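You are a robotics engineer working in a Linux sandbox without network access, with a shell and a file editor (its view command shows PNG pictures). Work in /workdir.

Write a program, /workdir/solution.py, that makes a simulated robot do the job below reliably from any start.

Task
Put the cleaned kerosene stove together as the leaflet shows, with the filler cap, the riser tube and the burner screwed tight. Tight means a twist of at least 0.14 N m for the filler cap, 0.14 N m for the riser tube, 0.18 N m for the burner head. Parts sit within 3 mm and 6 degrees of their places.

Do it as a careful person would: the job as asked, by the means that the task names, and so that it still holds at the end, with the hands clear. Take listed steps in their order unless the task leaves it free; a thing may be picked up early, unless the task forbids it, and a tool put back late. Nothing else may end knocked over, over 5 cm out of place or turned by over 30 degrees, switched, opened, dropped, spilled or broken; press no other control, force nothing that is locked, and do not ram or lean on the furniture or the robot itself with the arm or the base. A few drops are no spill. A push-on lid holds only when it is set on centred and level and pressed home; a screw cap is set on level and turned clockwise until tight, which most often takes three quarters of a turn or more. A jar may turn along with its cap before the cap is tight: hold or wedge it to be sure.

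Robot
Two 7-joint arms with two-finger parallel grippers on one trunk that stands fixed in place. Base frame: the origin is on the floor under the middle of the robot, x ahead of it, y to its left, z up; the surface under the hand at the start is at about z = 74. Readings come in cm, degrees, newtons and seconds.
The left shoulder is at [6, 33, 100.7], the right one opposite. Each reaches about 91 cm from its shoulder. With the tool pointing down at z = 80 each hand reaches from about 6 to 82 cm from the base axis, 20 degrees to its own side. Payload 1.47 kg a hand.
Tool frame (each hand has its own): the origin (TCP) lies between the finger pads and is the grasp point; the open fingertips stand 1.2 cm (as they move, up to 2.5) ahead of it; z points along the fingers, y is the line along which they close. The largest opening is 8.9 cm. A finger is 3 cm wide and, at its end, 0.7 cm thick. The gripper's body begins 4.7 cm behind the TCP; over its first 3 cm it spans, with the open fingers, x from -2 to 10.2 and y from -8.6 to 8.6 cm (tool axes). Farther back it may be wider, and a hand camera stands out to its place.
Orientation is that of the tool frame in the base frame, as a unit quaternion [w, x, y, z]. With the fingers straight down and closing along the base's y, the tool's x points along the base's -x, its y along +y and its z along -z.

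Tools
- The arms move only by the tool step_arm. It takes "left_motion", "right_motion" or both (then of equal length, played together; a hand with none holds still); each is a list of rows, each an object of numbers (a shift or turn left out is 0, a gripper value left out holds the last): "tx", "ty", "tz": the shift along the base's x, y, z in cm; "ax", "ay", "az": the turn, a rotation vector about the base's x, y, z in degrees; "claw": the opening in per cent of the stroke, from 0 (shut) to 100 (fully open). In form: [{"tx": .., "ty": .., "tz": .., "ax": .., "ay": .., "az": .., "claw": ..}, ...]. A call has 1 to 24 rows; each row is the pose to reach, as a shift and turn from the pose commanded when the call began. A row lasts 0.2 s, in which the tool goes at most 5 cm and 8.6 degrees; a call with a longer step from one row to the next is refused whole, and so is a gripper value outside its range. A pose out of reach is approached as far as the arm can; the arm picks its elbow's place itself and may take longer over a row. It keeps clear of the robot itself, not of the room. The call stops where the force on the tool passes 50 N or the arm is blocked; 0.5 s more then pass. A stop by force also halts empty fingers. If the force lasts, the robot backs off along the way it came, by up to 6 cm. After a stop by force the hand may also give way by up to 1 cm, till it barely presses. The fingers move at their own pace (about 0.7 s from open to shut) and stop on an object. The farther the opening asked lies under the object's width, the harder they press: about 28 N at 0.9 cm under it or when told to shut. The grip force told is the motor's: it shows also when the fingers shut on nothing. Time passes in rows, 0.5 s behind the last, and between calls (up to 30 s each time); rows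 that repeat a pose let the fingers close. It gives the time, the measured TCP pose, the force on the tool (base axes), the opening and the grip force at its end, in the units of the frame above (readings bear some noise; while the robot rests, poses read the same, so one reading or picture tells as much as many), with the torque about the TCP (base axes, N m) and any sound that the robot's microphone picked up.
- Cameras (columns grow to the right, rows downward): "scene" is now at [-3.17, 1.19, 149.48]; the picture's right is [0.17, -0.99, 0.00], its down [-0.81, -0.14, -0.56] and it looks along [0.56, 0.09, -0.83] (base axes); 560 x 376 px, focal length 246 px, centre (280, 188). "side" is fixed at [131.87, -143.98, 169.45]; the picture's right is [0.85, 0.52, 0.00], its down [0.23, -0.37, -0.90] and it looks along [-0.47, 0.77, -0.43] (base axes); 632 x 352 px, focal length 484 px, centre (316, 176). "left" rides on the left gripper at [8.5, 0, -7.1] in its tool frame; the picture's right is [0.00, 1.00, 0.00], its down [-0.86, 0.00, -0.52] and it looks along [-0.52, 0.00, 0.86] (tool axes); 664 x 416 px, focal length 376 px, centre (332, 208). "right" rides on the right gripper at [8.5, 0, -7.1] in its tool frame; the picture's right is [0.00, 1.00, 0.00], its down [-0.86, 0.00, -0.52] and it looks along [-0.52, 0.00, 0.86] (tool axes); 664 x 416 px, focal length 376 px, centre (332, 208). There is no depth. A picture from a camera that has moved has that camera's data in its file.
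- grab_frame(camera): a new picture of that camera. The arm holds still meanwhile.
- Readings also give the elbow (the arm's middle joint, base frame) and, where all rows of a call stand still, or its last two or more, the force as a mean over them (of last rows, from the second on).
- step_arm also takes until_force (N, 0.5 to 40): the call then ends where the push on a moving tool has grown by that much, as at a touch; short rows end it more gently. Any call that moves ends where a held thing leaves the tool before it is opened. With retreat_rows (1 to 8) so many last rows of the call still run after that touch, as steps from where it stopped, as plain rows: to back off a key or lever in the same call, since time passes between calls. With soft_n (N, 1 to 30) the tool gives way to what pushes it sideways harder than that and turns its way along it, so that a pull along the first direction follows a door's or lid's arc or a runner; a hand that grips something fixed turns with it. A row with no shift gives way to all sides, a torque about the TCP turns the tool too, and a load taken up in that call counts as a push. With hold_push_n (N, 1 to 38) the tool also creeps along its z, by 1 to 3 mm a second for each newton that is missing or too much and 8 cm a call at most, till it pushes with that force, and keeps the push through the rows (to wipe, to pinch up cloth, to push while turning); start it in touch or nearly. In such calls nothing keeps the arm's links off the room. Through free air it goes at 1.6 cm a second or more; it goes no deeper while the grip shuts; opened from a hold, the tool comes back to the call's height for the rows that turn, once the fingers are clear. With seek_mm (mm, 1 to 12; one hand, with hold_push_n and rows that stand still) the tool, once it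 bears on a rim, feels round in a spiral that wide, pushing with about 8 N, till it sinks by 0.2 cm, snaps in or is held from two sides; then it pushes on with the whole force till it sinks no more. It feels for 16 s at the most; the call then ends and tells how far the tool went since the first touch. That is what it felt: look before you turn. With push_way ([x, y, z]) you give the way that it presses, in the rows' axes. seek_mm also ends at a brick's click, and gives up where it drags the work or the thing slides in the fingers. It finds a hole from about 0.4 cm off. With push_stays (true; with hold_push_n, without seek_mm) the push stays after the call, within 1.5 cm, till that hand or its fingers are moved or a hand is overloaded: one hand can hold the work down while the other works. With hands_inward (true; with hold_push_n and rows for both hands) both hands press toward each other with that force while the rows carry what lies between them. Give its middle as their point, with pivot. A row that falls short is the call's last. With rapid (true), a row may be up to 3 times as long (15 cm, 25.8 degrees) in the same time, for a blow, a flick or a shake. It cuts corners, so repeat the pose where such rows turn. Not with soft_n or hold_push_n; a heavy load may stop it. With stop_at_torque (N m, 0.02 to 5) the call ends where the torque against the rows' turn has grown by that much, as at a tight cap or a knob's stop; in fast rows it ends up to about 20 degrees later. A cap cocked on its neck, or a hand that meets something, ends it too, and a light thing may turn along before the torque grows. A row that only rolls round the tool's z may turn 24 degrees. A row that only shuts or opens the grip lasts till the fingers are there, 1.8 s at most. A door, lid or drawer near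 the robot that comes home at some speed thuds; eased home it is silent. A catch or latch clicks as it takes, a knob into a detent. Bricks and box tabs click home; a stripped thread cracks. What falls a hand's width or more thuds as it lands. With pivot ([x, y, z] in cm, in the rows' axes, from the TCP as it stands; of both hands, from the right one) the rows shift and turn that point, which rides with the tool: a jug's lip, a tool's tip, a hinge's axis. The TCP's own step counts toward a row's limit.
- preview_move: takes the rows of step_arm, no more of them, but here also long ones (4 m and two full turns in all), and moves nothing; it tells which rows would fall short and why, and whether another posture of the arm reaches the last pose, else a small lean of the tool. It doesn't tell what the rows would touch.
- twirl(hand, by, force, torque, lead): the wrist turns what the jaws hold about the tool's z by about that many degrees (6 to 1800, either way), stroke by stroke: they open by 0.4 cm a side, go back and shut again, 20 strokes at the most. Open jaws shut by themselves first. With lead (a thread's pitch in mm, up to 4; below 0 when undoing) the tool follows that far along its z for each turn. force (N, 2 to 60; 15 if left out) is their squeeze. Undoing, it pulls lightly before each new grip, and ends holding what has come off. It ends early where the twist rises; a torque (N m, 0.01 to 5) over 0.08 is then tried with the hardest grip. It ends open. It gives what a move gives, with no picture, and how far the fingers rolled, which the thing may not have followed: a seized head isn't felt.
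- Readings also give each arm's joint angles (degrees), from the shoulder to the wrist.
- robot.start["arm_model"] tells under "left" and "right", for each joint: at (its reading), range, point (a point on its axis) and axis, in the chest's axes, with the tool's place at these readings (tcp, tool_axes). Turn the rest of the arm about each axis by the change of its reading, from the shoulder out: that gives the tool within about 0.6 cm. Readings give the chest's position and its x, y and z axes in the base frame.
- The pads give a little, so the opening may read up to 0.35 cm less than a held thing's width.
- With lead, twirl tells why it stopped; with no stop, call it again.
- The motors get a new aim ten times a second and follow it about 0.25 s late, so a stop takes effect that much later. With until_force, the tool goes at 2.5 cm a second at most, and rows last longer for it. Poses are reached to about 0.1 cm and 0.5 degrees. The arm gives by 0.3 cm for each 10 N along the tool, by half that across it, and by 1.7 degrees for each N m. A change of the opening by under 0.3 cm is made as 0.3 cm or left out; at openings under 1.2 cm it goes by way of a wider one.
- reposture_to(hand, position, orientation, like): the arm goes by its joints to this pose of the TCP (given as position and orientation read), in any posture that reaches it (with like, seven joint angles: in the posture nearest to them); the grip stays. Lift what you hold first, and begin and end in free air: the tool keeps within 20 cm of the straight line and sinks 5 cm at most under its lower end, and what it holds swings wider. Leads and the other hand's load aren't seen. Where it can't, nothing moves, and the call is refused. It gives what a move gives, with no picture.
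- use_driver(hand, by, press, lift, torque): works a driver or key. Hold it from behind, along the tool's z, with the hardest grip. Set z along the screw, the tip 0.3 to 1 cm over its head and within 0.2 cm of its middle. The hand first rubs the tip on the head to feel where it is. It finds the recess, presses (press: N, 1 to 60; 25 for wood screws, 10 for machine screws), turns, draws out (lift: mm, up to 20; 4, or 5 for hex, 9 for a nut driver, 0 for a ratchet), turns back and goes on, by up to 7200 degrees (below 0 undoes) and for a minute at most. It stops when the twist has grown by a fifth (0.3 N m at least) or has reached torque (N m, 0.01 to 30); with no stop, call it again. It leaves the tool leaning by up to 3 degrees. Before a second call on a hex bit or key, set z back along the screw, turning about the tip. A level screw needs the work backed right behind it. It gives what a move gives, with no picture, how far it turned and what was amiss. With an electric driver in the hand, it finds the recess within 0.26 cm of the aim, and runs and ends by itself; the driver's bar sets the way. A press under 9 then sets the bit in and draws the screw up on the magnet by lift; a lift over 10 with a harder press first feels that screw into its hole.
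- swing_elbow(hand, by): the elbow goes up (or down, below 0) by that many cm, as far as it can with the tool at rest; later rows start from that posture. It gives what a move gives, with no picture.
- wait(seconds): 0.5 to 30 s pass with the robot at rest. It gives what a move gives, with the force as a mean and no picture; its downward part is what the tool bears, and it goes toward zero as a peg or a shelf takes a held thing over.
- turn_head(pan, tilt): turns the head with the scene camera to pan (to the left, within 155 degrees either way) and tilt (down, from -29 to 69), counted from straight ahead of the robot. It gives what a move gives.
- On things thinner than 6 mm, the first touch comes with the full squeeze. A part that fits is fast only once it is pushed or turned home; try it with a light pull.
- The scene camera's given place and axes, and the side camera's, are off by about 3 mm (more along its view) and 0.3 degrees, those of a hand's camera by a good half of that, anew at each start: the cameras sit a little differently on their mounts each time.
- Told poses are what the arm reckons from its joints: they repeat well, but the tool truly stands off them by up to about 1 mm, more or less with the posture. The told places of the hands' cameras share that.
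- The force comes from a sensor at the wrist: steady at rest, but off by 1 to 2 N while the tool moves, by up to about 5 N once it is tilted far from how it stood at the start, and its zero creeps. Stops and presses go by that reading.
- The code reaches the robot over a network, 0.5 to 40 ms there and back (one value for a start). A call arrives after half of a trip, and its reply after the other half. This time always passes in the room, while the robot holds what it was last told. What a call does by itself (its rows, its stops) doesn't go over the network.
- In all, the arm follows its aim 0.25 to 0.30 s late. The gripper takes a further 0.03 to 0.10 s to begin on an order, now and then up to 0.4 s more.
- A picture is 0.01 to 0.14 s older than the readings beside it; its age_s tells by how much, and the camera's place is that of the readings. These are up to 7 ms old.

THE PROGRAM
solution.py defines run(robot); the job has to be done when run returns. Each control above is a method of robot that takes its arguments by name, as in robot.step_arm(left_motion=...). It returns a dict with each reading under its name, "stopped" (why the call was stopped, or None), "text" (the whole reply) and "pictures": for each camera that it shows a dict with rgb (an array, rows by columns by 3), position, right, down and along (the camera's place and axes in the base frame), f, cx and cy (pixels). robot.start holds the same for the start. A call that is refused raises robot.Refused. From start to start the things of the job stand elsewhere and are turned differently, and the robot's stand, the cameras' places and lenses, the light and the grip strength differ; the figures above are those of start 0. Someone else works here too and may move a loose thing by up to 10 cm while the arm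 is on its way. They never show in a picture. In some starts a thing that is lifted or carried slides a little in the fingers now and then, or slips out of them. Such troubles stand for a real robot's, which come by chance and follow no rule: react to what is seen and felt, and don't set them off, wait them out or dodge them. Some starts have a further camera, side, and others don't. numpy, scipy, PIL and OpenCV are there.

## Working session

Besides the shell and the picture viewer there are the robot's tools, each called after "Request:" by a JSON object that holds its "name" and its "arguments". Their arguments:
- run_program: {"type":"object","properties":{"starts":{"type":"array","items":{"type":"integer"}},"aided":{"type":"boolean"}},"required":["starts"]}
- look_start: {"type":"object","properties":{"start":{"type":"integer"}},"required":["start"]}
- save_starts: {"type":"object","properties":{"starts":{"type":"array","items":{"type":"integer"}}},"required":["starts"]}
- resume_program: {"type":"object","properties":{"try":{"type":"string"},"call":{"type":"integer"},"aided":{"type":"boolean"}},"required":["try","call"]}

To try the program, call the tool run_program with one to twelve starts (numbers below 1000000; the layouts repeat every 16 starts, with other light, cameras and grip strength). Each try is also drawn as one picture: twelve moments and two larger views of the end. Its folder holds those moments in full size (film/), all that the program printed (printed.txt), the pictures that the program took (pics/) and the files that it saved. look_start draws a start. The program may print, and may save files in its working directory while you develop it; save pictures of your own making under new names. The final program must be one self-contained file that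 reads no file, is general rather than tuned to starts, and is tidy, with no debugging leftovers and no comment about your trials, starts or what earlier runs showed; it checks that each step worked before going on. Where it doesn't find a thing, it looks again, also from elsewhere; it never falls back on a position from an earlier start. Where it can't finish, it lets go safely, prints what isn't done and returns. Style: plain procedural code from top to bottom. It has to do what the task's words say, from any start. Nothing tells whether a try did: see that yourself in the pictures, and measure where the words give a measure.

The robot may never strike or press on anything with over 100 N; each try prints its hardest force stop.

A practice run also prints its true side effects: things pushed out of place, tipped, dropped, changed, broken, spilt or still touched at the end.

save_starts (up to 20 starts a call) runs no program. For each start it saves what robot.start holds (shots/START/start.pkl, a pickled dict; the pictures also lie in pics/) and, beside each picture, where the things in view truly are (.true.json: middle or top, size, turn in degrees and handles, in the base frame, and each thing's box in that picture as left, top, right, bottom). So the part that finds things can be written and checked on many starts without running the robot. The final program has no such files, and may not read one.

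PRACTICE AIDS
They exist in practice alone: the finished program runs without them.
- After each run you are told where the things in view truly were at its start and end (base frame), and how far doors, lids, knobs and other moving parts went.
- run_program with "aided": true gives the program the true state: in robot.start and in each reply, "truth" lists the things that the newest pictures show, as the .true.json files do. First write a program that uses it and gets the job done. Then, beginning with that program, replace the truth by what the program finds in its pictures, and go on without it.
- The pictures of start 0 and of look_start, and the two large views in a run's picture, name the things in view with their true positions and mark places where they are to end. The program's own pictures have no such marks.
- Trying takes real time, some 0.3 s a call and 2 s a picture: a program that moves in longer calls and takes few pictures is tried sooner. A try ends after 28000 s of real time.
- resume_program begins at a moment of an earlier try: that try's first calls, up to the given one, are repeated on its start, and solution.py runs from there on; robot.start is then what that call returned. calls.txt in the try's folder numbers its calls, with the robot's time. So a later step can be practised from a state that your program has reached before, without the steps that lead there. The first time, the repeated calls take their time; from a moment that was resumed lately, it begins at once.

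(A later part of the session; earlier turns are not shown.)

```bash
cd /workdir && cat src/00_head.py src/10_geom.py src/20_shapes.py
```

```text
"""Puts the kerosene stove together in the order of its leaflet.

The hand cameras are calibrated on the fingers. Every part is found by fitting
its shape to the edges in their pictures: before it is taken, in the fingers,
and again where it has been put.
"""
from collections import Counter
from itertools import islice

import cv2
import numpy as np
from scipy import ndimage
from scipy.sparse.csgraph import dijkstra
from scipy.spatial import Delaunay, cKDTree
from scipy.spatial.transform import Rotation


STATE = {}   # the robot, its last reply, and what is known about each hand
POSES = {}   # where each thing was last seen
# ------------------------------------------------------------------ geometry
# Lengths are in cm and angles in degrees. A pose is a 4 x 4 matrix.

X, Y, Z = np.eye(3)


def unit(v):
    return np.asarray(v, float) / max(np.linalg.norm(v), 1e-12)


def rot(axis, degrees):
    return cv2.Rodrigues(unit(axis) * np.radians(degrees))[0]


def rotvec(R):
    return np.degrees(Rotation.from_matrix(R).as_rotvec())


def frame(R=np.eye(3), p=(0, 0, 0)):
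    T = np.eye(4)
    T[:3, :3], T[:3, 3] = R, p
    return T


def shift(*p):
    return frame(p=np.ravel(p))


def turn(axis, degrees):
    return frame(rot(axis, degrees))


def apply(T, points):
    return np.asarray(points, float) @ T[:3, :3].T + T[:3, 3]


def angle(a, b):
    return np.degrees(np.arccos(np.clip(unit(a) @ unit(b), -1, 1)))


def heading(v):
    return np.degrees(np.arctan2(v[1], v[0]))


def swing(a, b):
    """The shortest rotation that takes direction a to direction b."""
    axis = np.cross(a, b)
    if np.linalg.norm(axis) < 1e-9:
        axis = np.cross(a, [0.6, 0.8, 0.01])
    return rot(axis, angle(a, b))


def lathe(profile, T=np.eye(4), n=36):
    """A solid of revolution about z from a closed, anticlockwise (r, z) outline."""
    r, z = np.array(profile, float).T
    a = 2 * np.pi * np.arange(n) / n
    V = np.stack([np.outer(r, np.cos(a)), np.outer(r, np.sin(a)), np.outer(z, np.ones(n))], -1)
    F = []
    for i in range(len(r)):
        j = (i + 1) % len(r)
        for k in range(n):
            m = (k + 1) % n
            if r[i] > 0:
                F.append((i * n + k, i * n + m, j * n + m * (r[j] > 0)))
            if r[j] > 0:
                F.append((i * n + k * (r[i] > 0), j * n + m, j * n + k))
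    return apply(T, V.reshape(-1, 3)), np.array(F)


def prism(outline, y0, y1, T=np.eye(4)):
    """A convex, anticlockwise (x, z) outline, drawn out from y0 to y1."""
    n = len(outline)
    V = [(x, y, z) for y in sorted((y0, y1)) for x, z in outline]
    F = [f for i in range(1, n - 1) for f in ((0, i, i + 1), (n, n + i + 1, n + i))]
    F += [f for i in range(n) for j in [(i + 1) % n] for f in ((i, n + i, n + j), (i, n + j, j))]
    return apply(T, V), np.array(F)


def box(x0, x1, y0, y1, z0, z1, T=np.eye(4)):
    return prism([(x0, z0), (x1, z0), (x1, z1), (x0, z1)], y0, y1, T)


def mesh(*solids):
    """Joins solids and lists their edges, each with the two faces that meet there."""
    starts = np.cumsum([0] + [len(v) for v, _ in solids])
    V = np.vstack([v for v, _ in solids])
    F = np.vstack([f + s for (_, f), s in zip(solids, starts)])
    N = np.cross(V[F[:, 1]] - V[F[:, 0]], V[F[:, 2]] - V[F[:, 0]])
    N /= np.linalg.norm(N, axis=1)[:, None] + 1e-12
    owner = {(f[i], f[(i + 1) % 3]): k for k, f in enumerate(F.tolist()) for i in range(3)}
    E = np.array([(i, j, k, owner[j, i]) for (i, j), k in owner.items() if i < j])
    bend = (N[E[:, 2]] * N[E[:, 3]]).sum(1)
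    keep = bend < 0.99999
    return {'V': V, 'F': F, 'N': N, 'E': E[keep], 'sharp': bend[keep] < 0.8}


def surface(shape, spacing):
    """Points all over a mesh, about spacing apart."""
    corners = shape['V'][shape['F']]
    area = np.linalg.norm(np.cross(corners[:, 1] - corners[:, 0], corners[:, 2] - corners[:, 0]), axis=1)
    chance = np.random.default_rng(0)
    faces = chance.choice(len(area), int(4 * area.sum() / spacing ** 2), p=area / area.sum())
    points = np.r_[shape['V'], (chance.dirichlet([1, 1, 1], len(faces))[:, None] @ corners[faces])[:, 0]]
    return points[np.unique(np.round(points / spacing), axis=0, return_index=True)[1]]
# -------------------------------------------------------------------- shapes
# A part's origin is the middle of its foot and its z points up as it is mounted.

TABLE = 74.0
PLATE = 0.8
LEGS = ('first leg', 'second leg', 'third leg')

PROFILES = {
    'filler cap': [(0.55, 0), (1.42, 0), (1.42, 1.4), (0.9, 1.52), (0, 1.6), (0, 1.2), (0.55, 1.2)],
    'pump plunger': [(0, 0), (0.69, 0), (0.69, 0.85), (0.27, 0.85), (0.27, 2.57), (0.4, 2.57), (0.68, 2.97),
                     (0.68, 3.96), (1.13, 3.96), (1.13, 4.57), (0.27, 4.57), (0.27, 5.57), (0.78, 5.57),
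                     (1.19, 5.87), (1.19, 7.0), (0.76, 7.27), (0, 7.28)],
    'riser tube': [(0.55, 0), (1.32, 0), (1.32, 1.8), (0.68, 2.2), (0.68, 3.0), (1.07, 3.19), (1.07, 3.4),
                   (0.37, 3.4), (0.37, 4.54), (0.27, 4.69), (0, 4.69), (0, 1.2), (0.55, 1.2)],
    'spirit cup': [(0.45, 0), (2.69, 0), (2.69, 1.2), (2.5, 1.2), (2.5, 0.16), (0.45, 0.16)],
    'burner head': [(0.4, 0), (1.29, 0), (1.29, 0.4), (0.9, 0.72), (0.9, 1.35), (1.7, 2.1), (1.7, 3.2), (2.68, 3.2),
                    (2.68, 3.5), (2.09, 3.5), (2.09, 4.68), (1.89, 4.9), (1.25, 4.9), (1.12, 4.75), (1.12, 3.65),
                    (0, 3.65), (0, 1.0), (0.4, 1.0)],
    'flame ring': [(2.2, 0), (2.49, 0), (2.49, 1.8), (2.2, 1.8)],
    'flame cap': [(0, 0), (1.0, 0), (1.0, 0.7), (1.5, 0.7), (1.69, 1.0), (1.18, 1.23), (1.18, 2.07), (0.94, 2.23),
                  (0, 2.31)],
    'pan ring': [(6.19, 0), (8.89, 0), (8.89, 0.98), (8.39, 0.98), (8.29, 0.72), (6.8, 0.72), (6.7, 0.98), (6.19, 0.98)],
    'tank body': [(0, 0), (7.4, 0), (7.4, 0.6), (8.36, 1.08), (8.36, 4.19), (7.7, 5.08), (5.6, 6.6), (2.8, 7.45), (0, 7.7)],
}

# Places in the tank's frame, whose x points the way of the pump tube.
FILLER_NECK = turn(Z, 120) @ shift(6.0, 0, 7.3)
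CENTRE_NECK = shift(0, 0, 8.3)
PUMP_MOUTH = shift(9.2, 0, 9.92) @ turn(Y, 40)
SOCKETS = [turn(Z, a) @ shift(9.3, 0, 5.05) @ turn(Z, 180) for a in (60, 180, 300)]
RACK_SLOTS = [shift(0, y, PLATE) @ turn(Y, 1.4) for y in (-5.5, 0, 5.5)]


def neck(radius, T):
    return lathe([(0, -1.6), (radius, -1.6), (radius, 0), (0.49, 0), (0.49, 0.86), (0.39, 1.0), (0, 1.0)], T, 24)


def socket(T):
    outer = [(-0.83, -0.6), (1.0, -0.6), (1.0, 0.6), (-0.83, 0.6)]
    inner = [(-0.53, -0.28), (0.53, -0.28), (0.53, 0.28), (-0.53, 0.28)]
    V = [(x, y, z) for ring, z in ((outer, -3.97), (outer, 0), (inner, 0), (inner, -3.97)) for x, y in ring]
    F = []
    for a in range(4):
        for k in range(4):
            b, m = (a + 1) % 4, (k + 1) % 4
            F += [(4 * a + k, 4 * a + m, 4 * b + m), (4 * a + k, 4 * b + m, 4 * b + k)]
    return apply(T, V), np.array(F)


def leg(T=np.eye(4)):
    """The bar, the arm that bears the pan ring (along x) and the horn above it."""
    return [prism(points, -0.24, 0.24, T) for points in (
        [(-0.3, 0), (0.3, 0), (0.49, 0.6), (0.49, 17.67), (-0.49, 17.67), (-0.49, 0.6)],
        [(0.49, 16.5), (3.99, 17.2), (3.99, 17.67), (0.49, 17.67)],
        [(-0.49, 17.67), (0.1, 17.67), (0.1, 18.2), (-0.32, 19.08), (-0.49, 19.08)])]


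SOLIDS = {name: [lathe(profile, n=30 if np.max(profile) < 8 else 66)] for name, profile in PROFILES.items()}
SOLIDS['tank fittings'] = [neck(1.31, CENTRE_NECK), neck(1.21, FILLER_NECK), *map(socket, SOCKETS),
                           lathe([(0, -5), (1.07, -5), (1.07, 0), (0.8, 0), (0.8, -4), (0, -4)], PUMP_MOUTH, 24)]
SOLIDS['tank'] = SOLIDS['tank body'] + SOLIDS['tank fittings']
SOLIDS['leg'] = leg()
SOLIDS['rack blocks'] = [box(-1.59, 1.59, -7.48, 7.48, PLATE, 3.8), box(7.2, 10.8, -12.8, -9.2, PLATE, 3.8)]
SOLIDS['rack'] = SOLIDS['rack blocks'] + [box(-4.95, 12.95, -14.95, 8.95, 0, PLATE)]
SOLIDS['board'] = [box(-17, 17, -12.5, 12.5, 0, PLATE), box(3.5, 4.5, -9, 9, PLATE, 1.6), box(10.5, 11.5, -7, 7, PLATE, 1.6)]
SHAPES = {name: mesh(*solids) for name, solids in SOLIDS.items()}
POINTS = {name: surface(shape, 0.35 if np.ptp(shape['V']) < 10 or name == 'leg' else 0.6) for name, shape in SHAPES.items()}
PLATES = {'board': ((-17, -12.5), (17, 12.5)), 'rack': ((-4.95, -14.95), (12.95, 8.95))}


def kind(name):
    return 'leg' if name in LEGS else name


def fingertip(gap):
    """How far the fingertips stand ahead of the TCP; the linkage swings them on an arc."""
    return np.sqrt(5.5 ** 2 - (gap / 2 - 0.95) ** 2) - 3.0


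def rounded(half, z0, z1):
    c = 0.21
    return [(-half, z0), (half, z0), (half, z1 - c), (half - c, z1), (c - half, z1), (-half, z1 - c)]


def finger_shape(gap):
    tip, y, solids = fingertip(gap), gap / 2, []
    for s in (-1, 1):
        solids += [prism(rounded(1.47, tip - 3.8, tip - 0.128), s * y, s * (y + 0.204)),
                   prism(rounded(1.544, tip - 3.9, tip), s * (y + 0.205), s * (y + 0.696)),
                   box(-0.733, 0.733, s * (y + 0.697), s * (y + 1.396), tip - 3.9, tip - 1.112)]
    return mesh(*solids)


def knuckle_shape(gap):
    tip, y = fingertip(gap), gap / 2
    return mesh(*[box(-1.6, 1.6, s * (y + 0.3), s * (y + 3.2), tip - 7, tip - 3.5) for s in (-1, 1)])


def hand_boxes(gap):
    """Boxes (low corner, high corner) in the tool frame that hold the hand; the first two are the fingertips."""
    tip, y = fingertip(gap), gap / 2
    pairs = [((-1.55, y, tip - 4), (1.55, y + 0.7, tip)), ((-0.8, y, tip - 4), (0.8, y + 1.4, tip - 1.1)),
             ((-1.6, y, tip - 6), (1.6, y + 2.7, tip - 3.1))]
    boxes = [b for lo, hi in pairs for b in ((lo, hi), ((lo[0], -hi[1], lo[2]), (hi[0], -lo[1], hi[2])))]
    wide = max(y + 4.2, 5.6)
    return np.array(boxes + [((-2, -wide, -11), (2, wide, -4.7)), ((-3.9, -4.5, -16), (3.9, 4.5, -7.7)),
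                             ((0, -2.6, -11), (10.3, 2.6, -5.6)), ((-4.8, -4.8, -28), (4.8, 4.8, -15))])
```

```bash
cd /workdir && cat src/30_fit.py src/35_search.py
```

```text
# ------------------------------------------------------- fitting shapes to edges
# A view is a picture with its camera's pose 'T', with the shapes that may hide something
# in it, 'hiders', as (mesh, pose) pairs, and with a mask of the pixels whose edges count, 'fresh'.


def project(view, points):
    """Pixels and depths of points."""
    c = (np.asarray(points, float) - view['T'][:3, 3]) @ view['T'][:3, :3]
    depth = np.maximum(c[..., 2], 0.5)
    return view['f'] * c[..., :2] / depth[..., None] + view['centre'], depth


def rays(view, pixels):
    d = (np.asarray(pixels, float) - view['centre']) / view['f']
    return np.concatenate([d, np.ones_like(d[..., :1])], -1) @ view['T'][:3, :3].T


def on_level(view, pixels, z):
    """Where the rays through pixels meet the height z."""
    d, eye = rays(view, pixels), view['T'][:3, 3]
    return eye + d * ((z - eye[2]) / np.minimum(d[..., 2:], -1e-3))


def inside(view, pixels, margin=2):
    h, w = view['rgb'].shape[:2]
    return ((pixels >= margin) & (pixels <= np.array([w, h]) - 1 - margin)).all(-1)


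def sample(image, pixels):
    u = np.asarray(pixels, np.float32)
    flat = u.reshape(len(u), -1, 2)
    out = cv2.remap(image, flat, None, cv2.INTER_LINEAR, borderMode=cv2.BORDER_REPLICATE)
    return out.reshape(u.shape[:-1] + image.shape[2:])


def facing(view, shape, T):
    eye = apply(np.linalg.inv(T), view['T'][:3, 3])
    return ((eye - shape['V'][shape['F'][:, 0]]) * shape['N']).sum(1) > 0


def covered(view, shapes, pixels, depth):
    """Which of the pixels show one of the shapes nearer than the given depth."""
    hit = np.zeros(len(pixels), bool)
    for shape, T in shapes if len(pixels) else ():
        u, d = project(view, apply(T, shape['V']))
        F = shape['F'][facing(view, shape, T)]
        F = F[(u[F].max(1) > pixels.min(0)).all(1) & (u[F].min(1) < pixels.max(0)).all(1) & (d[F].min(1) > 0.5)]
        corners = np.dstack([u[F], np.ones(F.shape)])
        solid = np.abs(np.linalg.det(corners)) > 1e-4
        if solid.any():
            inverse = np.linalg.inv(corners[solid]).transpose(2, 1, 0).astype(np.float32)
            weights = np.c_[pixels, np.ones(len(pixels))].astype(np.float32) @ inverse
            i, j = np.nonzero(weights.min(0) > -1e-4)
            nearness = (weights[:, i, j].T / d[F[solid]][j]).sum(1)
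            hit[i[nearness * np.broadcast_to(depth, hit.shape)[i] > 1]] = True
    return hit


def outline(view, shape, T, spacing=3.0, rim=False):
    """Points on the shape's visible edges, or on its silhouette alone (rim).

    Returns their own coordinates, their pixels, the outward normals, and which lie on a contour.
    """
    front = facing(view, shape, T)
    E = shape['E']
    contour = front[E[:, 2]] != front[E[:, 3]]
    use = contour | (shape['sharp'] & front[E[:, 2]] & (not rim))
    E, contour = E[use], contour[use]
    E = np.where(front[E[:, 2:3]], E, E[:, [1, 0, 3, 2]])
    u, _ = project(view, apply(T, shape['V']))
    along = u[E[:, 1]] - u[E[:, 0]]
    length = np.linalg.norm(along, axis=1) + 1e-9
    ends = np.cumsum(length)
    at = np.arange(spacing / 2, ends[-1], max(spacing, ends[-1] / 1500))
    k = np.searchsorted(ends, at)
    back = ((ends[k] - at) / length[k])[:, None]
    own = shape['V'][E[k, 0]] * back + shape['V'][E[k, 1]] * (1 - back)
    normal = along[k, ::-1] * [-1, 1] / length[k, None]
    pixels, depth = project(view, apply(T, own))
    seen = inside(view, pixels, 3)
    seen[seen] = ~covered(view, [(shape, T)], (pixels + 0.3 * normal * contour[k, None])[seen], depth[seen] - 0.12)
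    if rim:
        seen[seen] = ~covered(view, [(shape, T)], (pixels + 1.5 * normal)[seen], 1e3)
    for side in (-2, 2):
        seen[seen] = ~covered(view, view['hiders'], (pixels + side * normal)[seen], depth[seen])
    return own[seen], pixels[seen], normal[seen], contour[k][seen]


def edge_peaks(view, pixels, normal, reach):
    """Offsets and strengths (0 to 1) of the picture's edges across each point."""
    s = np.arange(-reach - 1, reach + 1.01, 0.5)
    line = pixels[:, None] + normal[:, None] * s[:, None]
    side = normal[:, None, ::-1] * [-1, 1]
    strip = sum(sample(view['rgb'], line + k * side) for k in (-1, 0, 1)) / 3
    step = strip[:, 2:] - strip[:, :-2]
    grey = step.mean(2, keepdims=True)
    slope = np.sqrt(grey[..., 0] ** 2 + ((step - grey) ** 2).sum(2))
    a, b, c = slope[:, :-2], slope[:, 1:-1], slope[:, 2:]
    peak = (b > a) & (b >= c)
    offset = s[2:-2] + np.where(peak, 0.25 * (a - c) / np.minimum(a - 2 * b + c, -1e-6), 0)
    contrast = (b / (3.0 + 0.05 * strip[:, 2:-2].mean(2))) ** 2
    return offset, peak * sample(view['fresh'], line[:, 2:-2]) * contrast / (1 + contrast) * np.sqrt(b / (b.max(1, keepdims=True) + 1e-6))


def fit(shape, T, views, spread, reach=(6, 3, 2), prior=None, rim=False):
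    """Moves the shape (if None, each view's own) onto the edges in the views.

    spread says how far it may be from the prior pose: cm along and degrees about
    that pose's own axes. Returns the pose and the share of its edges that are seen.
    """
    prior = T if prior is None else prior
    stiffness = np.diag(1 / np.r_[spread[:3], np.radians(spread[3:])] ** 2)
    support = 0.0
    for far in reach:
        found = []
        for view in views:
            own, pixels, normal, contour = outline(view, shape or view['shape'], T, rim=rim)
            if len(own):
                found.append((view, own, pixels, normal, np.where(contour, 1, 0.5), *edge_peaks(view, pixels, normal, far)))
        if not found:
            return T, 0.0
        for width in np.geomspace(far * 0.6, max(far * 0.2, 0.6), 6):
            away = np.r_[(T[:3, 3] - prior[:3, 3]) @ prior[:3, :3], np.radians(rotvec(prior[:3, :3].T @ T[:3, :3]))]
            A, b, agree, total = stiffness.copy(), -stiffness @ away, 0.0, 0.0
            for view, own, pixels, normal, weight, offset, strength in found:
                P = apply(T, own)
                u, depth = project(view, P)
                miss = offset - ((u - pixels) * normal).sum(1)[:, None]
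                w = strength * np.exp(-0.5 * (miss / width) ** 2)
                mass = w.sum(1)
                g = np.c_[view['f'] * normal, -((u - view['centre']) * normal).sum(1)] / depth[:, None]
                g = g @ view['T'][:3, :3].T
                J = np.c_[g @ prior[:3, :3], np.cross(P - T[:3, 3], g) @ prior[:3, :3]]
                trust = 0.2 * weight / (mass + 0.25)
                A += J.T @ (J * (trust * mass)[:, None])
                b += J.T @ (trust * (w * miss).sum(1))
                agree, total = agree + weight @ w.max(1), total + weight.sum()
            d = np.linalg.solve(A, b)
            T = frame(cv2.Rodrigues(prior[:3, :3] @ d[3:])[0] @ T[:3, :3], T[:3, 3] + prior[:3, :3] @ d[:3])
            support = agree / max(total, 20)
    return T, support

# ------------------------------------------------------------ searching for things

BRASS, DARK, RED, GREY, PLAIN, FRESH = range(2, 8)
TONES = {'pan ring': DARK, 'flame cap': DARK, 'flame ring': None, 'leg': None, 'pump plunger': RED, 'board': GREY, 'rack': GREY}
LEVEL = ('tank body', 'tank fittings', 'rack blocks', *PLATES)
INVERTIBLE = ('filler cap', 'pump plunger', 'spirit cup', 'burner head', 'flame cap')
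TEMPLATES = {}


def middle(name):
    V = SHAPES[name]['V']
    return (V.min(0) + V.max(0)) / 2


def rests(name):
    """The rotations in which a thing can rest on a flat top, but for its heading."""
    if name in PROFILES and name not in LEVEL:
        half = np.array(PROFILES[name], float)
        hull = cv2.convexHull(np.float32(np.r_[half, half * [-1, 1]]))[:, 0]
        sides = np.roll(hull, -1, 0) - hull
        tilts = {round(abs(heading(side))) for side in sides if np.linalg.norm(side) > 1.1} | {180}
        return [rot(Y, tilt) for tilt in sorted(tilts) if tilt < 170 or name in INVERTIBLE]
    return [rot(X, 90), rot(X, -90), rot(Y, 78.3), rot(Y, -90)] if name == 'leg' else [np.eye(3)]


def template(name, R):
    """For the thing turned by R and seen from above: 40 points on its silhouette and 24 on any of its edges.

    Each comes with its outward normal, about the thing's middle and in its own axes.
    """
    eye = frame(R.T @ rot(X, 180), middle(name) + R.T @ Z * 40)
    view = {'T': eye, 'f': 800, 'centre': np.array([500, 500]), 'rgb': np.empty((1000, 1000, 0)), 'hiders': []}
    points = []
    for rim, count in ((True, 40), (False, 24)):
        own, pixels, normal, _ = outline(view, SHAPES[name], np.eye(4), rim=rim)
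        order = np.argsort(np.arctan2(*(pixels - 500).T))
        pick = order[np.arange(count) * len(order) // count]
        points.append(np.stack([own[pick] - middle(name), normal[pick] @ eye[:3, :2].T]))
    return np.concatenate(points, 1).astype(np.float32)


def brass(rgb):
    """How surely each pixel is yellowish, or so bright that it has no colour left."""
    r, g, b = np.moveaxis(rgb, -1, 0)
    yellow = np.minimum(((r - b) / (r + b + 10) - 0.12) / 0.15, ((g - b) / (np.abs(r - b) + 5) - 0.2) / 0.2)
    return np.clip(np.maximum(yellow, (rgb.min(-1) - 215) / 20), 0, 1)


def silhouettes(view, shapes):
    mask = np.zeros(view['rgb'].shape[:2], np.uint8)
    for shape, T in shapes:
        for corners in project(view, apply(T, shape['V']))[0][shape['F']]:
            cv2.fillConvexPoly(mask, np.int32(np.clip(corners, -9999, 9999)), 1)
    return mask


def cues(view, blur):
    """For each pixel: the direction of its edge (two numbers), its four tones, whether it is in plain view, and fresh too."""
    if blur not in view['cues']:
        light = np.log(view['rgb'] + 12)
        gx, gy = (cv2.Sobel(light, -1, k, 1 - k, scale=1 / 8) for k in (1, 0))
        xx, yy, xy = (gx * gx).sum(2), (gy * gy).sum(2), (gx * gy).sum(2)
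        edges = np.dstack([xx - yy, 2 * xy]) / (xx + yy + 0.004)[..., None]
        red = np.clip(3 * (light[..., 0] + light[..., 2] - 2 * light[..., 1]) - 1, 0, 1)
        grey = np.clip(4 * (light[..., 0] - light[..., 2]), -9, 0.5)
        maps = np.dstack([edges * (1 + blur / 3) * view['fresh'][..., None], brass(view['rgb']), -2.5 * light.mean(2), red, grey])
        maps = cv2.GaussianBlur(maps, (0, 0), blur)
        plain = cv2.erode(1 - silhouettes(view, view['hiders']), np.ones((7, 7)), borderValue=0)
        view['cues'][blur] = np.dstack([maps, plain, plain * view['fresh']]).reshape(-1, 8)
    return view['cues'][blur]


def cues_at(view, blur, u):
    """The cues at pixels, which are given as columns and rows."""
    h, w = view['rgb'].shape[:2]
    return cues(view, blur).take(np.clip(u[1] + 0.5, 0, h - 1).astype(int) * w + np.clip(u[0] + 0.5, 0, w - 1).astype(int), 0)


def templates(name, rotations, eye):
    """A thing's templates, which of them suits each of many poses, and its rotation; eye points from each to the camera."""
    if name not in TEMPLATES:
        rolled = [rot(X, 90) @ rot(Z, roll) for roll in range(0, 360, 20)] if name == 'leg' else rests(name)
        turned = [rot(Y, -a) for a in range(0, 181, 10)] if name in PROFILES else rolled
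        TEMPLATES[name] = np.array([template(name, R) for R in turned]), np.array([R[2] for R in turned])
    shapes, sides = TEMPLATES[name]
    if name not in PROFILES:
        return shapes, np.argmax((eye[:, None] @ rotations)[:, 0] @ sides.T, 1), rotations
    axis = rotations[:, :, 2]
    side = np.cross(axis, eye) + 1e-6
    sine = np.linalg.norm(side, axis=1)
    side /= sine[:, None]
    slant = np.degrees(np.arctan2(sine, (axis * eye).sum(1)))
    return shapes, np.round(slant / 10).astype(int), np.stack([np.cross(side, axis), side, axis], 2)


def likeness(name, views, centres, rotations, blur, step=1):
    """How well the views show the thing at each of many poses of its middle; about 1 at best."""
    total, seen = np.zeros((2, len(centres)))
    tone, rim = TONES.get(name, BRASS), 40 // step
    for view in views:
        some = inside(view, project(view, centres)[0], -12 * np.abs(SHAPES[name]['V'][:, :2]).max())
        eye = view['T'][:3, 3] - centres[some]
        shapes, which, R = templates(name, rotations[some], eye)
        own = shapes[:, :, ::step][which]
        points, normals = (own @ np.float32(R.transpose(0, 2, 1) @ view['T'][:3, :3])[:, None]).transpose(1, 3, 0, 2)
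        points = points - np.float32(eye @ view['T'][:3, :3]).T[:, :, None]
        slope = points[:2] / np.maximum(points[2], 0.5)
        n = normals[:2] - slope * normals[2]
        n /= np.sqrt(n[0] ** 2 + n[1] ** 2 + 1e-9)
        u = slope * np.float32(view['f']) + np.float32(view['centre'])[:, None, None]
        on = cues_at(view, blur, u)
        within, beyond = (cues_at(view, blur, (u + side * (1 + blur) * n)[..., :rim]) for side in (-1, 1))
        score = ((on[..., 0] * (n[0] ** 2 - n[1] ** 2) + on[..., 1] * 2 * n[0] * n[1]) * on[..., PLAIN]).mean(1)
        if tone:
            contrast = (np.clip(within[..., tone] - beyond[..., tone], -1, 1) * on[:, :rim, FRESH]).mean(1)
            score = 0.6 * score + (0.4 * contrast if tone != RED else np.minimum(contrast, 0.25))
        if tone in (DARK, None):
            score -= 0.5 * (within[..., BRASS] * on[:, :rim, PLAIN]).mean(1)
        total[some] += score
        seen[some] += on[..., PLAIN].mean(1)
    return total / (np.maximum(seen, min(0.8 * len(views), 1.5)) + 0.1 * min(len(views), 2))


def promising(name, views, spots):
    """The spots where the views show the thing's colour."""
    tone = TONES.get(name, BRASS)
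    if tone not in (BRASS, RED) or name == 'rack blocks':
        return spots
    shown = np.zeros(len(spots), bool)
    for height in (1.5, 3, 7):
        there = np.array([cues_at(view, 3, project(view, np.c_[spots, np.full(len(spots), TABLE + height)])[0].T) for view in views])
        shown |= (there[..., tone] * there[..., PLAIN]).sum(0) > 0.25 * there[..., PLAIN].sum(0)
    if not shown.any():
        return spots
    return spots[cKDTree(spots[shown]).query(spots, distance_upper_bound=5)[0] < (4 if tone == RED else 1)]


def ground(points):
    """The height of the table, or of the plate on it, under each point."""
    height = np.full(points.shape[:-1], TABLE)
    for name, (low, high) in PLATES.items():
        if name in POSES:
            own = apply(np.linalg.inv(POSES[name]), points)
            height[(own[..., 0] > low[0]) & (own[..., 0] < high[0]) & (own[..., 1] > low[1]) & (own[..., 1] < high[1])] += PLATE
    return height


def resting(name, centres, rotations):
    """The heights at which the middle of a thing so placed and turned touches the ground."""
    if name in LEVEL:
        return np.full(len(centres), TABLE + middle(name)[2])
    points = (POINTS[name][::1 + len(POINTS[name]) // 500] - middle(name)) @ rotations.transpose(0, 2, 1)
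    return (ground(points + centres[:, None]) - points[..., 2]).max(1) + PLATE * (name == 'pan ring')


def laid(name, spot, R):
    """The pose of a thing that rests, turned by R, with its middle over the spot."""
    centre = np.r_[spot, 0.0]
    centre[2] = resting(kind(name), centre[None], R[None])[0]
    return frame(R, centre - R @ middle(kind(name)))


def search(name, views, spots, count=12):
    """The likeliest poses of a thing that rests near one of the spots (x, y), the best first, with their likeness."""
    size = np.ptp(SHAPES[name]['V'], axis=0).max()
    spots = promising(name, views, spots)
    if size > 30:
        spots = spots[np.unique(np.round(spots / 1.5), axis=0, return_index=True)[1]]
    centres = np.c_[spots, np.zeros(len(spots))]
    floor = TABLE if name in LEVEL else ground(centres)
    found = []
    for rest in rests(name):
        centres[:, 2] = floor + resting(name, np.zeros((1, 3)), rest[None]) - TABLE
        round_ = name in PROFILES and abs(rest[2, 2]) > 0.99
        for yaw in np.arange(0, 360, 360 if round_ else 30 if size < 10 else 8):
            R = rot(Z, yaw) @ rest
            score = likeness(name, views, centres, np.broadcast_to(R, (len(spots), 3, 3)), 6 if size > 30 else 3, 2)
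            found += [(score[i], centres[i].copy(), R) for i in np.argsort(-score)[:40]]
    seeds = []
    for score, centre, R in sorted(found, key=lambda f: -f[0]):
        if len(seeds) < count and all(np.linalg.norm(centre - c) > 1.5 or angle(R[:, 2], S[:, 2]) > 35 for c, S in seeds):
            seeds.append((centre, R))
    best = []
    for T, score in sorted((anneal(name, views, *seed, size) for seed in seeds), key=lambda f: -f[1]):
        if all(distance(T, other)[0] > 0.5 or angle(T[:3, 2], other[:3, 2]) > 12 for other, _ in best):
            best.append((T, score))
    return best


def anneal(name, views, centre, R, size):
    """Climbs to the likeliest low resting pose near the given one by trying ever smaller changes."""
    chance = np.random.default_rng(0)
    lean = 0 if name in LEVEL else 0.8 / size
    for width, blur in ((1, 3), (1, 3), (0.7, 2), (0.5, 2), (0.5, 1), (0.35, 1), (0.25, 1), (0.15, 1)):
        change = chance.normal(0, width, (200, 6)) * [0.5, 0.5, 0, lean, lean, 1.2 / size]
        change[:80, 3:5], change[0] = 0, 0
        centres, rotations = centre + change[:, :3], Rotation.from_rotvec(change[:, 3:]).as_matrix() @ R
        centres[:, 2] = resting(name, centres, rotations)
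        score = likeness(name, views, centres, rotations, blur)
        best = np.argmax(score - 0.4 * centres[:, 2])
        centre, R = centres[best], rotations[best]
    return frame(R, centre - R @ middle(name)), score[best]


def refine(name, T, views, reach=(4, 2.5, 2)):
    """Fits the pose of a resting thing from a close guess; where the ground is even, it lies flat on it."""
    spread = np.array([0.5, 0.5, 0.5, 5, 5, 5.0])
    floor = ground(apply(T, POINTS[name]))
    if name in ('tank', *PLATES):
        T, spread = frame(rot(Z, heading(T[:3, 0])), [*T[:2, 3], TABLE]), [0.5, 0.5, 0.08, 0.15, 0.15, 4]
    elif abs(T[2, 2]) > 0.98 and np.ptp(floor[apply(T, POINTS[name])[:, 2] < T[2, 3] + 9]) == 0 or abs(T[2, 2]) > 0.995:
        T = laid(name, apply(T, middle(name))[:2], swing(T[:3, 2], Z * T[2, 2]) @ T[:3, :3])
        spread = [0.5, 0.5, 0.08, 0.7, 0.7, 5]
    return fit(SHAPES[name], T, views, spread, reach)


def candidates(name, views, spots):
    """Fitted poses of a thing that rests near one of the spots, the best first, each with its merit."""
    guesses = search({'tank': 'tank body', 'rack': 'rack blocks'}.get(name, name), views, spots)
    if name == 'tank':
        rotations = np.array([rot(Z, yaw) for yaw in range(0, 360, 2)])
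        centres = guesses[0][0][:3, 3] + rotations @ middle('tank fittings')
        score = likeness('tank fittings', views, centres, rotations, 2)
        peaks = np.nonzero(score == ndimage.maximum_filter1d(score, 15, mode='wrap'))[0]
        guesses = [anneal('tank fittings', views, centres[i], rotations[i], 18) for i in sorted(peaks, key=lambda i: -score[i])[:3]]
    elif name in PLATES:
        both = [T @ turn(Z, half) for T, _ in guesses[:2] for half in (0, 180)]
        guesses = sorted((anneal(name, views, apply(T, middle(name)), T[:3, :3], 30) for T in both), key=lambda f: -f[1])
    found = []
    for T, score in guesses[:5]:
        if not found or score > 0.7 * guesses[0][1]:
            T, support = refine(name, T, views)
            found.append((T, (score + support) / 2 - 0.06 * (T[2, 2] < -0.9)))
    return sorted(found, key=lambda f: -f[1])
```

```bash
cd /workdir && cat src/40_arms.py src/45_camera.py src/50_travel.py
```

```text
# ---------------------------------------------------------------------- arms

HANDS = ('left', 'right')
CAMERA_AXES = Rotation.from_matrix(np.array([[0, 1, 0], [-0.8563, 0, -0.5165], [-0.5165, 0, 0.8563]]).T).as_matrix()
SHOULDERS = {'left': np.array([6, 33, 100.7]), 'right': np.array([6, -33, 100.7])}
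STROKE = 8.89


def other(hand):
    return HANDS[1 - HANDS.index(hand)]


class Trouble(Exception):
    """A step did not work out; the message says which."""


def call(control, **arguments):
    """Works one of the robot's controls and checks that the hands still hold their loads."""
    STATE['now'] = getattr(STATE['robot'], control)(**arguments)
    for hand in HANDS:
        name = STATE[hand]['load']
        if name and gap(hand) < STATE[hand]['held at'] - min(0.45, 0.6 * STATE[hand]['held at']):
            STATE[hand]['load'] = None
            STATE['fallen'][name] = POSES[name], tool(hand) @ STATE[hand]['grip']
            STATE['lost'].add(name)
            raise Trouble('the %s slipped out of the fingers' % name)
    return STATE['now']


def reading(hand, what):
    return np.array(STATE['now'][hand + '_' + what], float)


def gap(hand):
    return float(reading(hand, 'finger_gap'))


def told_pose(hand):
    return frame(Rotation.from_quat(np.roll(reading(hand, 'orientation'), -1)).as_matrix(), reading(hand, 'position'))


def tool(hand):
    """The tool's pose, in the same reckoning as the hand's last picture."""
    return STATE[hand]['bias'] @ told_pose(hand)


def pointing_down(azimuth, p=(0, 0, 0)):
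    """The tool pose with the fingers straight down and the camera toward the azimuth."""
    return frame(rot(Z, azimuth) @ rot(X, 180), p)


def upright(T):
    """The tool pose swung so that the fingers point straight down."""
    return frame(swing(T[:3, 2], -Z) @ T[:3, :3], T[:3, 3])


def forward(hand, q):
    """The tool's pose, the joints' axes and points on them, for the joint angles q."""
    model = STATE['robot'].start['arm_model'][hand]
    R, t = np.eye(3), np.array(STATE['robot'].start['chest position'])
    axes, points = np.array(model['axis']), np.array(model['point'])
    for i, change in enumerate(np.radians(q - np.array(model['at']))):
        after = R @ cv2.Rodrigues(axes[i] * change)[0]
        at = R @ points[i] + t
        R, t = after, at - after @ points[i]
        axes[i], points[i] = R @ axes[i], at
    return frame(R @ np.array(model['tool_axes']).T, R @ model['tcp'] + t), axes, points


def limits(hand):
    return np.array(STATE['robot'].start['arm_model'][hand]['range']).T


def inverse(hand, T, q, relax=25, spare=4):
    """Joint angles near q that reach T, eased toward a plain posture; None if there are none."""
    low, high = limits(hand)
    q = np.array(q, float)
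    for i in range(relax + 12):
        now, axes, points = forward(hand, q)
        error = np.r_[(T[:3, 3] - now[:3, 3]) / 30, cv2.Rodrigues(T[:3, :3] @ now[:3, :3].T)[0].ravel()]
        if i >= relax and np.linalg.norm(error) < 2e-3:
            return q if (q > low + spare).all() and (q < high - spare).all() else None
        J = np.r_[np.cross(axes, now[:3, 3] - points).T / 30, axes.T]
        solve = J.T @ np.linalg.inv(J @ J.T + 1e-3 * np.eye(6))
        step = solve @ error
        if i < relax:
            pull = np.maximum(low + 30 - q, 0) - np.maximum(q - high + 30, 0) - q * [0, 0, 0.3, 0, 0.05, 0, 0]
            step += (np.eye(7) - solve @ J) @ np.radians(pull)
        q += np.degrees(step * min(1, 0.5 / (np.abs(step).max() + 1e-9)))
        if i < relax:
            q[4::2] = (q[4::2] + 180) % 360 - 180
    return None


def posture(hand, T):
    """Plain elbow-up joint angles for the tool pose T, or None."""
    side = 1 if hand == 'right' else -1
    wrist = apply(T, [0, 0, -24]) - SHOULDERS[hand]
    if np.linalg.norm(wrist) > 80:
        return None
    toward = heading(wrist)
    roll = (side * (toward - heading(upright(T)[:3, 0])) + 180) % 360 - 180
    q = inverse(hand, T, [side * toward, -10, 0, 120, 0, 70, roll])
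    if q is None or abs(q[4]) < 115:
        return q
    flipped = inverse(hand, T, [*q[:4], q[4] - 180 * np.sign(q[4]), -q[5], q[6] - 180 * np.sign(q[6])])
    return q if flipped is None else flipped


def between(A, B, share):
    R = Rotation.from_rotvec(rotvec(B[:3, :3] @ A[:3, :3].T) * share, degrees=True).as_matrix()
    return frame(R @ A[:3, :3], A[:3, 3] + share * (B[:3, 3] - A[:3, 3]))


def distance(A, B):
    """The shift and the turn from one pose to another."""
    return np.linalg.norm(A[:3, 3] - B[:3, 3]), np.linalg.norm(rotvec(B[:3, :3] @ A[:3, :3].T))


def row(move=(0, 0, 0), spin=(0, 0, 0), opening=None):
    values = dict(zip(('tx', 'ty', 'tz', 'ax', 'ay', 'az'), map(float, np.r_[move, spin])))
    if opening is not None:
        values['claw'] = float(np.clip(100 * opening / STROKE, 0, 100))
    return values


def ordered(hand):
    """The pose that the next rows count from: the one that the tool was last sent to, if it is there."""
    off, turned = distance(STATE[hand]['sent'], told_pose(hand))
    return STATE[hand]['sent'] if off < 0.15 and turned < 0.6 else told_pose(hand)


def play(hand, rows, **options):
    start, last = ordered(hand), list(rows[-1].values())
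    reply = call('step_arm', **{hand + '_motion': rows}, **options)
    end = frame(cv2.Rodrigues(np.radians(last[3:6]))[0] @ start[:3, :3], start[:3, 3] + last[:3])
    STATE[hand]['sent'] = told_pose(hand) if reply['stopped'] else end
    return reply


def move(hand, T, pace=2.5, opening=None, **options):
    """Moves the tool straight to T at pace cm a row. Returns why it did not get there, or None."""
    start = STATE[hand]['bias'] @ ordered(hand)
    way, spin = T[:3, 3] - start[:3, 3], rotvec(T[:3, :3] @ start[:3, :3].T)
    count = int(max(1, np.linalg.norm(way) / pace + 0.99, np.linalg.norm(spin) / 7 + 0.99))
    shares = np.r_[0, np.arange(1, count + 1) / count, 1]
    if pace > 1 and count > 1:
        shares = np.r_[0, np.arange(0.4, count) / count, 1, 1]
    for k in range(0, len(shares) - 1, 24):
        reply = play(hand, [row(way * s, spin * s, opening) for s in shares[k + 1:k + 25] - shares[k]], **options)
        if reply['stopped']:
            return reply['stopped']
    return 'it fell short' if distance(tool(hand), T)[0] > 1 else None


def set_gap(hand, opening):
    play(hand, [row(opening=opening)] * 2)

# ------------------------------------------------------------------- cameras

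TOLD_MOUNT = {'left': frame(CAMERA_AXES, (8.53, 0, -7.12)), 'right': frame(CAMERA_AXES, (8.53, 0, -6.95))}


def look(hand):
    """Takes a picture with the hand's camera."""
    picture = STATE['robot'].grab_frame(camera=hand)['pictures'][hand]
    axes = Rotation.from_matrix(np.array([picture['right'], picture['down'], picture['along']]).T).as_matrix()
    T = frame(axes, picture['position']) @ np.linalg.inv(TOLD_MOUNT[hand])
    STATE[hand]['bias'] = T @ np.linalg.inv(told_pose(hand))
    rgb = cv2.GaussianBlur(picture['rgb'].astype(np.float32), (0, 0), 0.6)
    hiders = [(finger_shape(gap(hand)), T), (knuckle_shape(gap(hand)), T)]
    if STATE[hand]['load']:
        hiders.append((SHAPES[kind(STATE[hand]['load'])], T @ STATE[hand]['grip']))
    return {'rgb': rgb, 'T': T @ STATE[hand]['mount'], 'f': picture['f'], 'tool': T, 'hand': hand, 'gap': gap(hand),
            'hiders': hiders, 'centre': np.array([picture['cx'], picture['cy']]) - 0.5, 'fresh': np.ones_like(rgb[..., 0]), 'cues': {}}


def calibrate(hand, views):
    """Finds how the camera sits on its mount from the fingers' outlines at several openings."""
    seen = [{**view, 'T': TOLD_MOUNT[hand], 'hiders': [(view['hiders'][1][0], np.eye(4))], 'shape': view['hiders'][0][0]} for view in views]
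    centre = shift(TOLD_MOUNT[hand][:3, 3])
    for view in seen:
        view['shape'] = {**view['shape'], 'V': view['shape']['V'] - centre[:3, 3]}
    tries = [fit(None, centre @ shift(dx, 0, dz), seen, [0.25] * 3 + [0.17] * 3, (12, 7, 4, 2, 2), centre, True)
             for dx, dz in ((0, 0), (0.25, 0.25), (-0.25, -0.25))]
    T, support = max(tries, key=lambda t: t[1])
    STATE[hand]['mount'] = centre @ np.linalg.inv(T) @ TOLD_MOUNT[hand]
    for view in views:
        view['T'] = view['tool'] @ STATE[hand]['mount']
    return support


def camera_pose(hand, target, azimuth, slant, range_):
    """The tool pose that puts the camera range_ from the target, on the azimuth's side and slant from above it."""
    R = rot(Z, azimuth) @ rot(Y, slant - 31.1) @ rot(X, 180)
    eye = np.asarray(target, float) - R @ CAMERA_AXES[:, 2] * range_
    return frame(R, eye - R @ TOLD_MOUNT[hand][:3, 3])

# -------------------------------------------------------------------- travel

NOTHING = np.array([[500.0, 0, 0]])
PARKED = {'left': pointing_down(-90, (24, 52, 112)), 'right': pointing_down(90, (24, -52, 112))}
SWEEPS = np.array([0.5, 0.5, 0.4, 0.4, 0.2, 0.2, 0.1])   # how far a degree of each joint counts
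MARGINS = np.array([0.1, 0.1, 0.15, 0.15, 0.4, 0.4, 0.8, 0.8, 0.8, 1.2])


def hand_points(T, opening):
    boxes = [np.mgrid[tuple(slice(a, b, 1j * (2 + (b - a) // 1.5)) for a, b in zip(*corners))] for corners in hand_boxes(opening)]
    return apply(T, np.vstack([grid.reshape(3, -1).T for grid in boxes]))


def arm_points(hand, q, opening):
    """Points on the hand and the arm for the joint angles q."""
    T, _, joints = forward(hand, q)
    line = np.vstack([np.linspace(joints[a], joints[b], n) for a, b, n in ((1, 3, 7), (3, 4, 10), (4, 6, 4))] +
                     [np.linspace(joints[1], joints[1] - 25 * Z, 6)])
    ball = [6 * unit(d) for d in np.mgrid[-1:2, -1:2, -1:2].reshape(3, -1).T]
    return np.r_[hand_points(T, opening), (line[:, None] + ball).reshape(-1, 3)]


def things(*but):
    """Points on all that is on the table, but for the named things."""
    but = [*but, *(STATE[hand]['load'] for hand in HANDS)]
    return np.vstack([STATE['clutter']] + [apply(T, POINTS[kind(name)]) for name, T in POSES.items() if name not in but])


def obstacles(hand):
    """Points on what the hand must keep clear of: the things, the other arm and its load."""
    beside, name = other(hand), STATE[other(hand)]['load']
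    load = apply(tool(beside) @ STATE[beside]['grip'], POINTS[kind(name)]) if name else NOTHING
    return np.r_[things(), arm_points(beside, reading(beside, 'joint angles'), gap(beside)), load]


def surroundings(hand, *but):
    """A search tree of what the hand must keep clear of once the other one is parked, but for the named things."""
    return cKDTree(np.r_[things(*but), arm_points(other(hand), posture(other(hand), PARKED[other(hand)]), STROKE)])


def clearance(T, opening, points):
    """How far the hand at T is from the points and the table, beyond a margin for each of its parts."""
    boxes = hand_boxes(opening)
    own = apply(np.linalg.inv(T), points)
    own = own[(np.abs(own - [0, 0, -12]) < [14, 13, 19]).all(1), None]
    apart = np.maximum(boxes[:, 0] - own, own - boxes[:, 1]).max(2).min(0, initial=4)
    above = T[2, 3] + np.minimum(boxes[:, 0] * T[2, :3], boxes[:, 1] * T[2, :3]).sum(1) - TABLE
    return (np.minimum(apart, above) - MARGINS).min()


def arm_clearance(hand, q, tree):
    """How far the forearm and the wrist are from the things, the table and the other shoulder's column."""
    T, _, joints = forward(hand, q)
    forearm = np.r_[np.linspace(joints[3], joints[4], 8), np.linspace(joints[4], joints[6], 3)]
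    away = np.r_[forearm, apply(T, np.outer([0, -10, -20, -28], Z))] - SHOULDERS[other(hand)]
    column = np.linalg.norm(away - np.clip(away[:, 2:], -25, 9) * Z, axis=1).min()
    return min(tree.query(forearm, distance_upper_bound=20)[0].min() - 7, forearm[:, 2].min() - TABLE - 7, column - 20)


def mishaps(hand, T):
    """How often the hand has failed to get to a pose like T."""
    return sum(distance(T, P)[0] < 6.5 and distance(T, P)[1] < 20 for P in STATE[hand]['missed'])


def slack(name):
    """How far a part may slide in the fingers."""
    return 4.0 if name in LEGS else 1.0


def room_at(hand, T, opening, tree, sliding=False):
    """The clearance of the hand and its load, if asked also after a slide."""
    room, name = clearance(T, opening, tree.data), STATE[hand]['load']
    if name:
        points = apply(T @ STATE[hand]['grip'], POINTS[kind(name)][::4])
        points = np.r_[points, points - slack(name) * Z] if sliding else points
        room = min(room, tree.query(points, distance_upper_bound=4)[0].min(), points[:, 2].min() - TABLE)
    return room


def ease(hand, T, openings, tree):
    """How well the hand can work at T, with room around and above it and the wrist far from its stops.

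    None if it cannot.
    """
    if angle(T[:3, 2], -Z) > 82:
        return None
    room = min(clearance(T, opening, tree.data) for opening in openings)
    q = posture(hand, T) if room > 0 else None
    if q is None or arm_clearance(hand, q, tree) < 1:
        return None
    back = T @ shift(0, 0, -5)
    if posture(hand, back) is None or min(clearance(shift(0, 0, up) @ back, max(openings), tree.data) for up in (0, 5, 12)) < 0.9:
        return None
    rolled, stretched = (q[6] / 220) ** 4, (np.linalg.norm(T[:3, 3] - SHOULDERS[hand]) / 110) ** 4
    folded, straight_wrist = (max(q[3] - 155, 0) / 25) ** 2, max(30 - abs(q[5]), 0) / 60
    return min(room, 0.3) - rolled - stretched - folded - straight_wrist - (angle(T[:3, 2], -Z) / 120) ** 2 - 0.5 * mishaps(hand, T)


def room_between(hand, a, b, tree):
    """The least clearance of the arm, the hand and its load on the way between two postures; it gives up under 0.8.

    A way that swings wide or low, or tips the load about, has none, because the robot would not take it.
    """
    steps = np.linspace(0, 1, int(np.abs(b - a) @ SWEEPS) + 2)
    A, B = forward(hand, a)[0], forward(hand, b)[0]
    line, least = np.linspace(A[:3, 3], B[:3, 3], 30), 9
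    for share in np.concatenate([steps[k::4] for k in (2, 0, 1, 3)]):
        q = a + share * (b - a)
        T = forward(hand, q)[0]
        if np.linalg.norm(line - T[:3, 3], axis=1).min() > 18 or T[2, 3] < line[:, 2].min() - 4:
            return 0
        if STATE[hand]['load'] and angle(A[2, :3], T[2, :3]) + angle(T[2, :3], B[2, :3]) > angle(A[2, :3], B[2, :3]) + 35:
            return 0
        least = min(least, room_at(hand, T, gap(hand), tree, True), arm_clearance(hand, q, tree))
        if least < 0.8:
            break
    return least


def exits(hand, T, opening, tree, q=None):
    """Poses straight above T, and from a tight spot also aslant, as far as there is room and reach.

    Each comes with its posture, which follows on from q if that is given.
    """
    found, room = [], room_at(hand, T, opening, tree)
    aslant = [-T[:3, 2]] + [unit(rot(Z, a) @ X + 0.5 * Z) for a in range(0, 360, 60)]
    for way, lengths in [(Z, (0, 3, 6, 10, 15, 21, 28, 36))] + [(way, (1.5, 3, 5, 8)) for way in aslant]:
        for length in lengths:
            P = shift(length * way) @ T
            there = posture(hand, P) if q is None else inverse(hand, P, q, 0, 0) if length else q
            if there is None or room_at(hand, P, opening, tree) < min(room, 0.5) - 0.2:
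                break
            found.append((P, there))
        if way is Z and room >= 0.8 and len(found) >= 3:
            break
    return found


def detours(hand, A, B):
    """Lists of (pose, posture) to pass between A and B: none, one aside, or two with the fingers down to unwind the wrist."""
    halfway, across = between(A, B, 0.5), unit(np.cross(B[:3, 3] - A[:3, 3], Z))
    poses = [shift(across * aside + Z * up) @ P for P in ([halfway, upright(halfway)] if halfway[2, 2] > -0.95 else [halfway])
             for aside in (0, 10, -10, 20, -20) for up in (4, 12, 20, 28)]
    found = [[]] + [[(P, q)] for P in poses for q in [posture(hand, P)] if q is not None]
    for up in (8, 18) if STATE[hand]['load'] and max(A[2, 2], B[2, 2]) > -0.95 else ():
        ends = ([shift(0, 0, up) @ upright(T) @ turn(Z, roll) for roll in (0, 50, -50)] for T in (A, B))
        firsts, seconds = ([(P, q) for P in some for q in [posture(hand, P)] if q is not None] for some in ends)
        found += [[first, second] for first in firsts for second in seconds]
    return found


def roundabout(hand, rises, falls, tree):
    """A way from one of the rises to one of the falls, through postures picked at random in free air; None if there is none."""
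    chance, stops = np.random.default_rng(), rises + falls
    for R in Rotation.random(600, random_state=chance).as_matrix():
        P = frame(R, chance.uniform([22, -30, 98], [60, 30, 122]) + Y * SHOULDERS[hand] / 2)
        q = posture(hand, P) if R[2, 2] < -0.2 and room_at(hand, P, gap(hand), tree, True) > 2.2 else None
        if q is not None and q[3] < 155:
            stops.append((P, q))
    angles = np.array([q for _, q in stops])
    lengths, free = (np.abs(angles[:, None] - angles) @ SWEEPS + 5) ** 1.3, set()
    for _ in range(300):
        totals, before, _ = dijkstra(lengths, indices=range(len(rises)), min_only=True, return_predecessors=True)
        way = [len(rises) + np.argmin(totals[len(rises):][:len(falls)])]
        while before[way[0]] >= 0:
            way.insert(0, before[way[0]])
        for i, j in zip(way, way[1:]):
            if (i, j) not in free and room_between(hand, angles[i], angles[j], tree) < 1.2:
                lengths[i, j] = np.inf
                break
            free.add((i, j))
        else:
            return [stops[k] for k in way] if len(way) > 1 else None
    return None


def clear_ways(hand, T, opening, tree, lowest):
    """Yields ways to T that go up, across, perhaps by a detour, and down, as lists of (pose, posture).

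    They begin and end at the two lowest heights or above, as far as the arm reaches.
    """
    start = tool(hand)
    ends = exits(hand, start, gap(hand), tree, reading(hand, 'joint angles')), exits(hand, T, opening, tree)
    rises, falls = ([end for end in some if end[0][2, 3] > z - 0.5] or some[-1:] for some, z in zip(ends, lowest))
    ways = [[a, *detour, b] for detour in detours(hand, start, T) for a in rises for b in falls]
    lengths = [np.linalg.norm(np.diff([start[:3, 3], *(P[:3, 3] for P, _ in way), T[:3, 3]], axis=0), axis=1).sum() + 6 * len(way)
               for way in ways]
    rooms, narrow = {}, []
    for k in np.argsort(lengths):
        while narrow and lengths[k] > lengths[narrow[0]] + 30:
            yield ways[narrow.pop(0)]
        room = 9
        for a, b in zip(ways[k], ways[k][1:]):
            if room >= 0.8 and (id(a), id(b)) not in rooms:
                rooms[id(a), id(b)] = room_between(hand, a[1], b[1], tree)
            room = min(room, rooms.get((id(a), id(b)), 0))
        if room >= 2:
            yield ways[k]
        elif room >= 0.8:
            narrow.append(k)
    yield from (ways[k] for k in narrow)
    yield roundabout(hand, rises, falls, tree) if falls else None


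def jump(hand, T, q, splits=3):
    """Takes the arm by its joints to T, in shorter stages if the robot refuses. Returns whether it got there."""
    told = np.linalg.inv(STATE[hand]['bias']) @ T
    try:
        call('reposture_to', hand=hand, position=told[:3, 3].tolist(), like=q.tolist(),
             orientation=np.roll(Rotation.from_matrix(told[:3, :3]).as_quat(), 1).tolist())
    except STATE['robot'].Refused:
        halfway = (reading(hand, 'joint angles') + q) / 2
        return splits > 0 and jump(hand, forward(hand, halfway)[0], halfway, splits - 1) and jump(hand, T, q, splits - 1)
    STATE[hand]['sent'] = told
    return distance(tool(hand), T)[0] < 1


def glide(hand, T, tree):
    """Takes the tool straight to T, if there is room and reach and it need not turn far. Returns whether it got there."""
    start = tool(hand)
    room = min(room_at(hand, between(start, T, share), gap(hand), tree, True) for share in np.linspace(0, 1, 40))
    if room < 0.8 or distance(start, T)[1] > 50:
        return False
    way = [row(T[:3, 3] - start[:3, 3], rotvec(T[:3, :3] @ start[:3, :3].T))]
    return 'fall short' not in STATE['robot'].preview_move(**{hand + '_motion': way})['text'] and not move(hand, T)


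def go(hand, T, opening=None):
    """Takes the tool to T over or round what is in the way, and sets the opening before it comes down."""
    tree, heights = cKDTree(obstacles(hand)), np.array([tool(hand)[2, 3], T[2, 3]])
    for higher, skipped in (((0, 0), 0), ((3, 3), 0), ((6, 6), 0), ((10, 10), 0), ((10, 15), 3), ((0, 0), 6), ((0, 0), 20)):
        way = next(islice(clear_ways(hand, T, opening or gap(hand), tree, heights + higher), skipped, None), None)
        if way is None:
            ways_out = [P for P, _ in exits(hand, tool(hand), gap(hand), tree, reading(hand, 'joint angles'))]
            move(hand, max(ways_out, key=lambda P: room_at(hand, P, gap(hand), tree)))
            continue
        if distance(tool(hand), way[0][0])[0] > 0.3:
            move(hand, way[0][0])
        if all(jump(hand, P, q) or glide(hand, P, tree) for P, q in way[1:]):
            if opening and abs(opening - gap(hand)) > 0.15:
                set_gap(hand, opening)
            if distance(tool(hand), T)[0] < 0.3 or not move(hand, T):
                return
            break
    STATE[hand]['missed'].append(T)
    raise Trouble('the %s hand did not get through' % hand)


def park(hand):
    if distance(tool(hand), PARKED[hand])[0] > 3:
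        go(hand, PARKED[hand])


def engage(hand):
    """Makes room for the hand by putting the other one aside."""
    park(other(hand))
    STATE['engaged'] = hand
```

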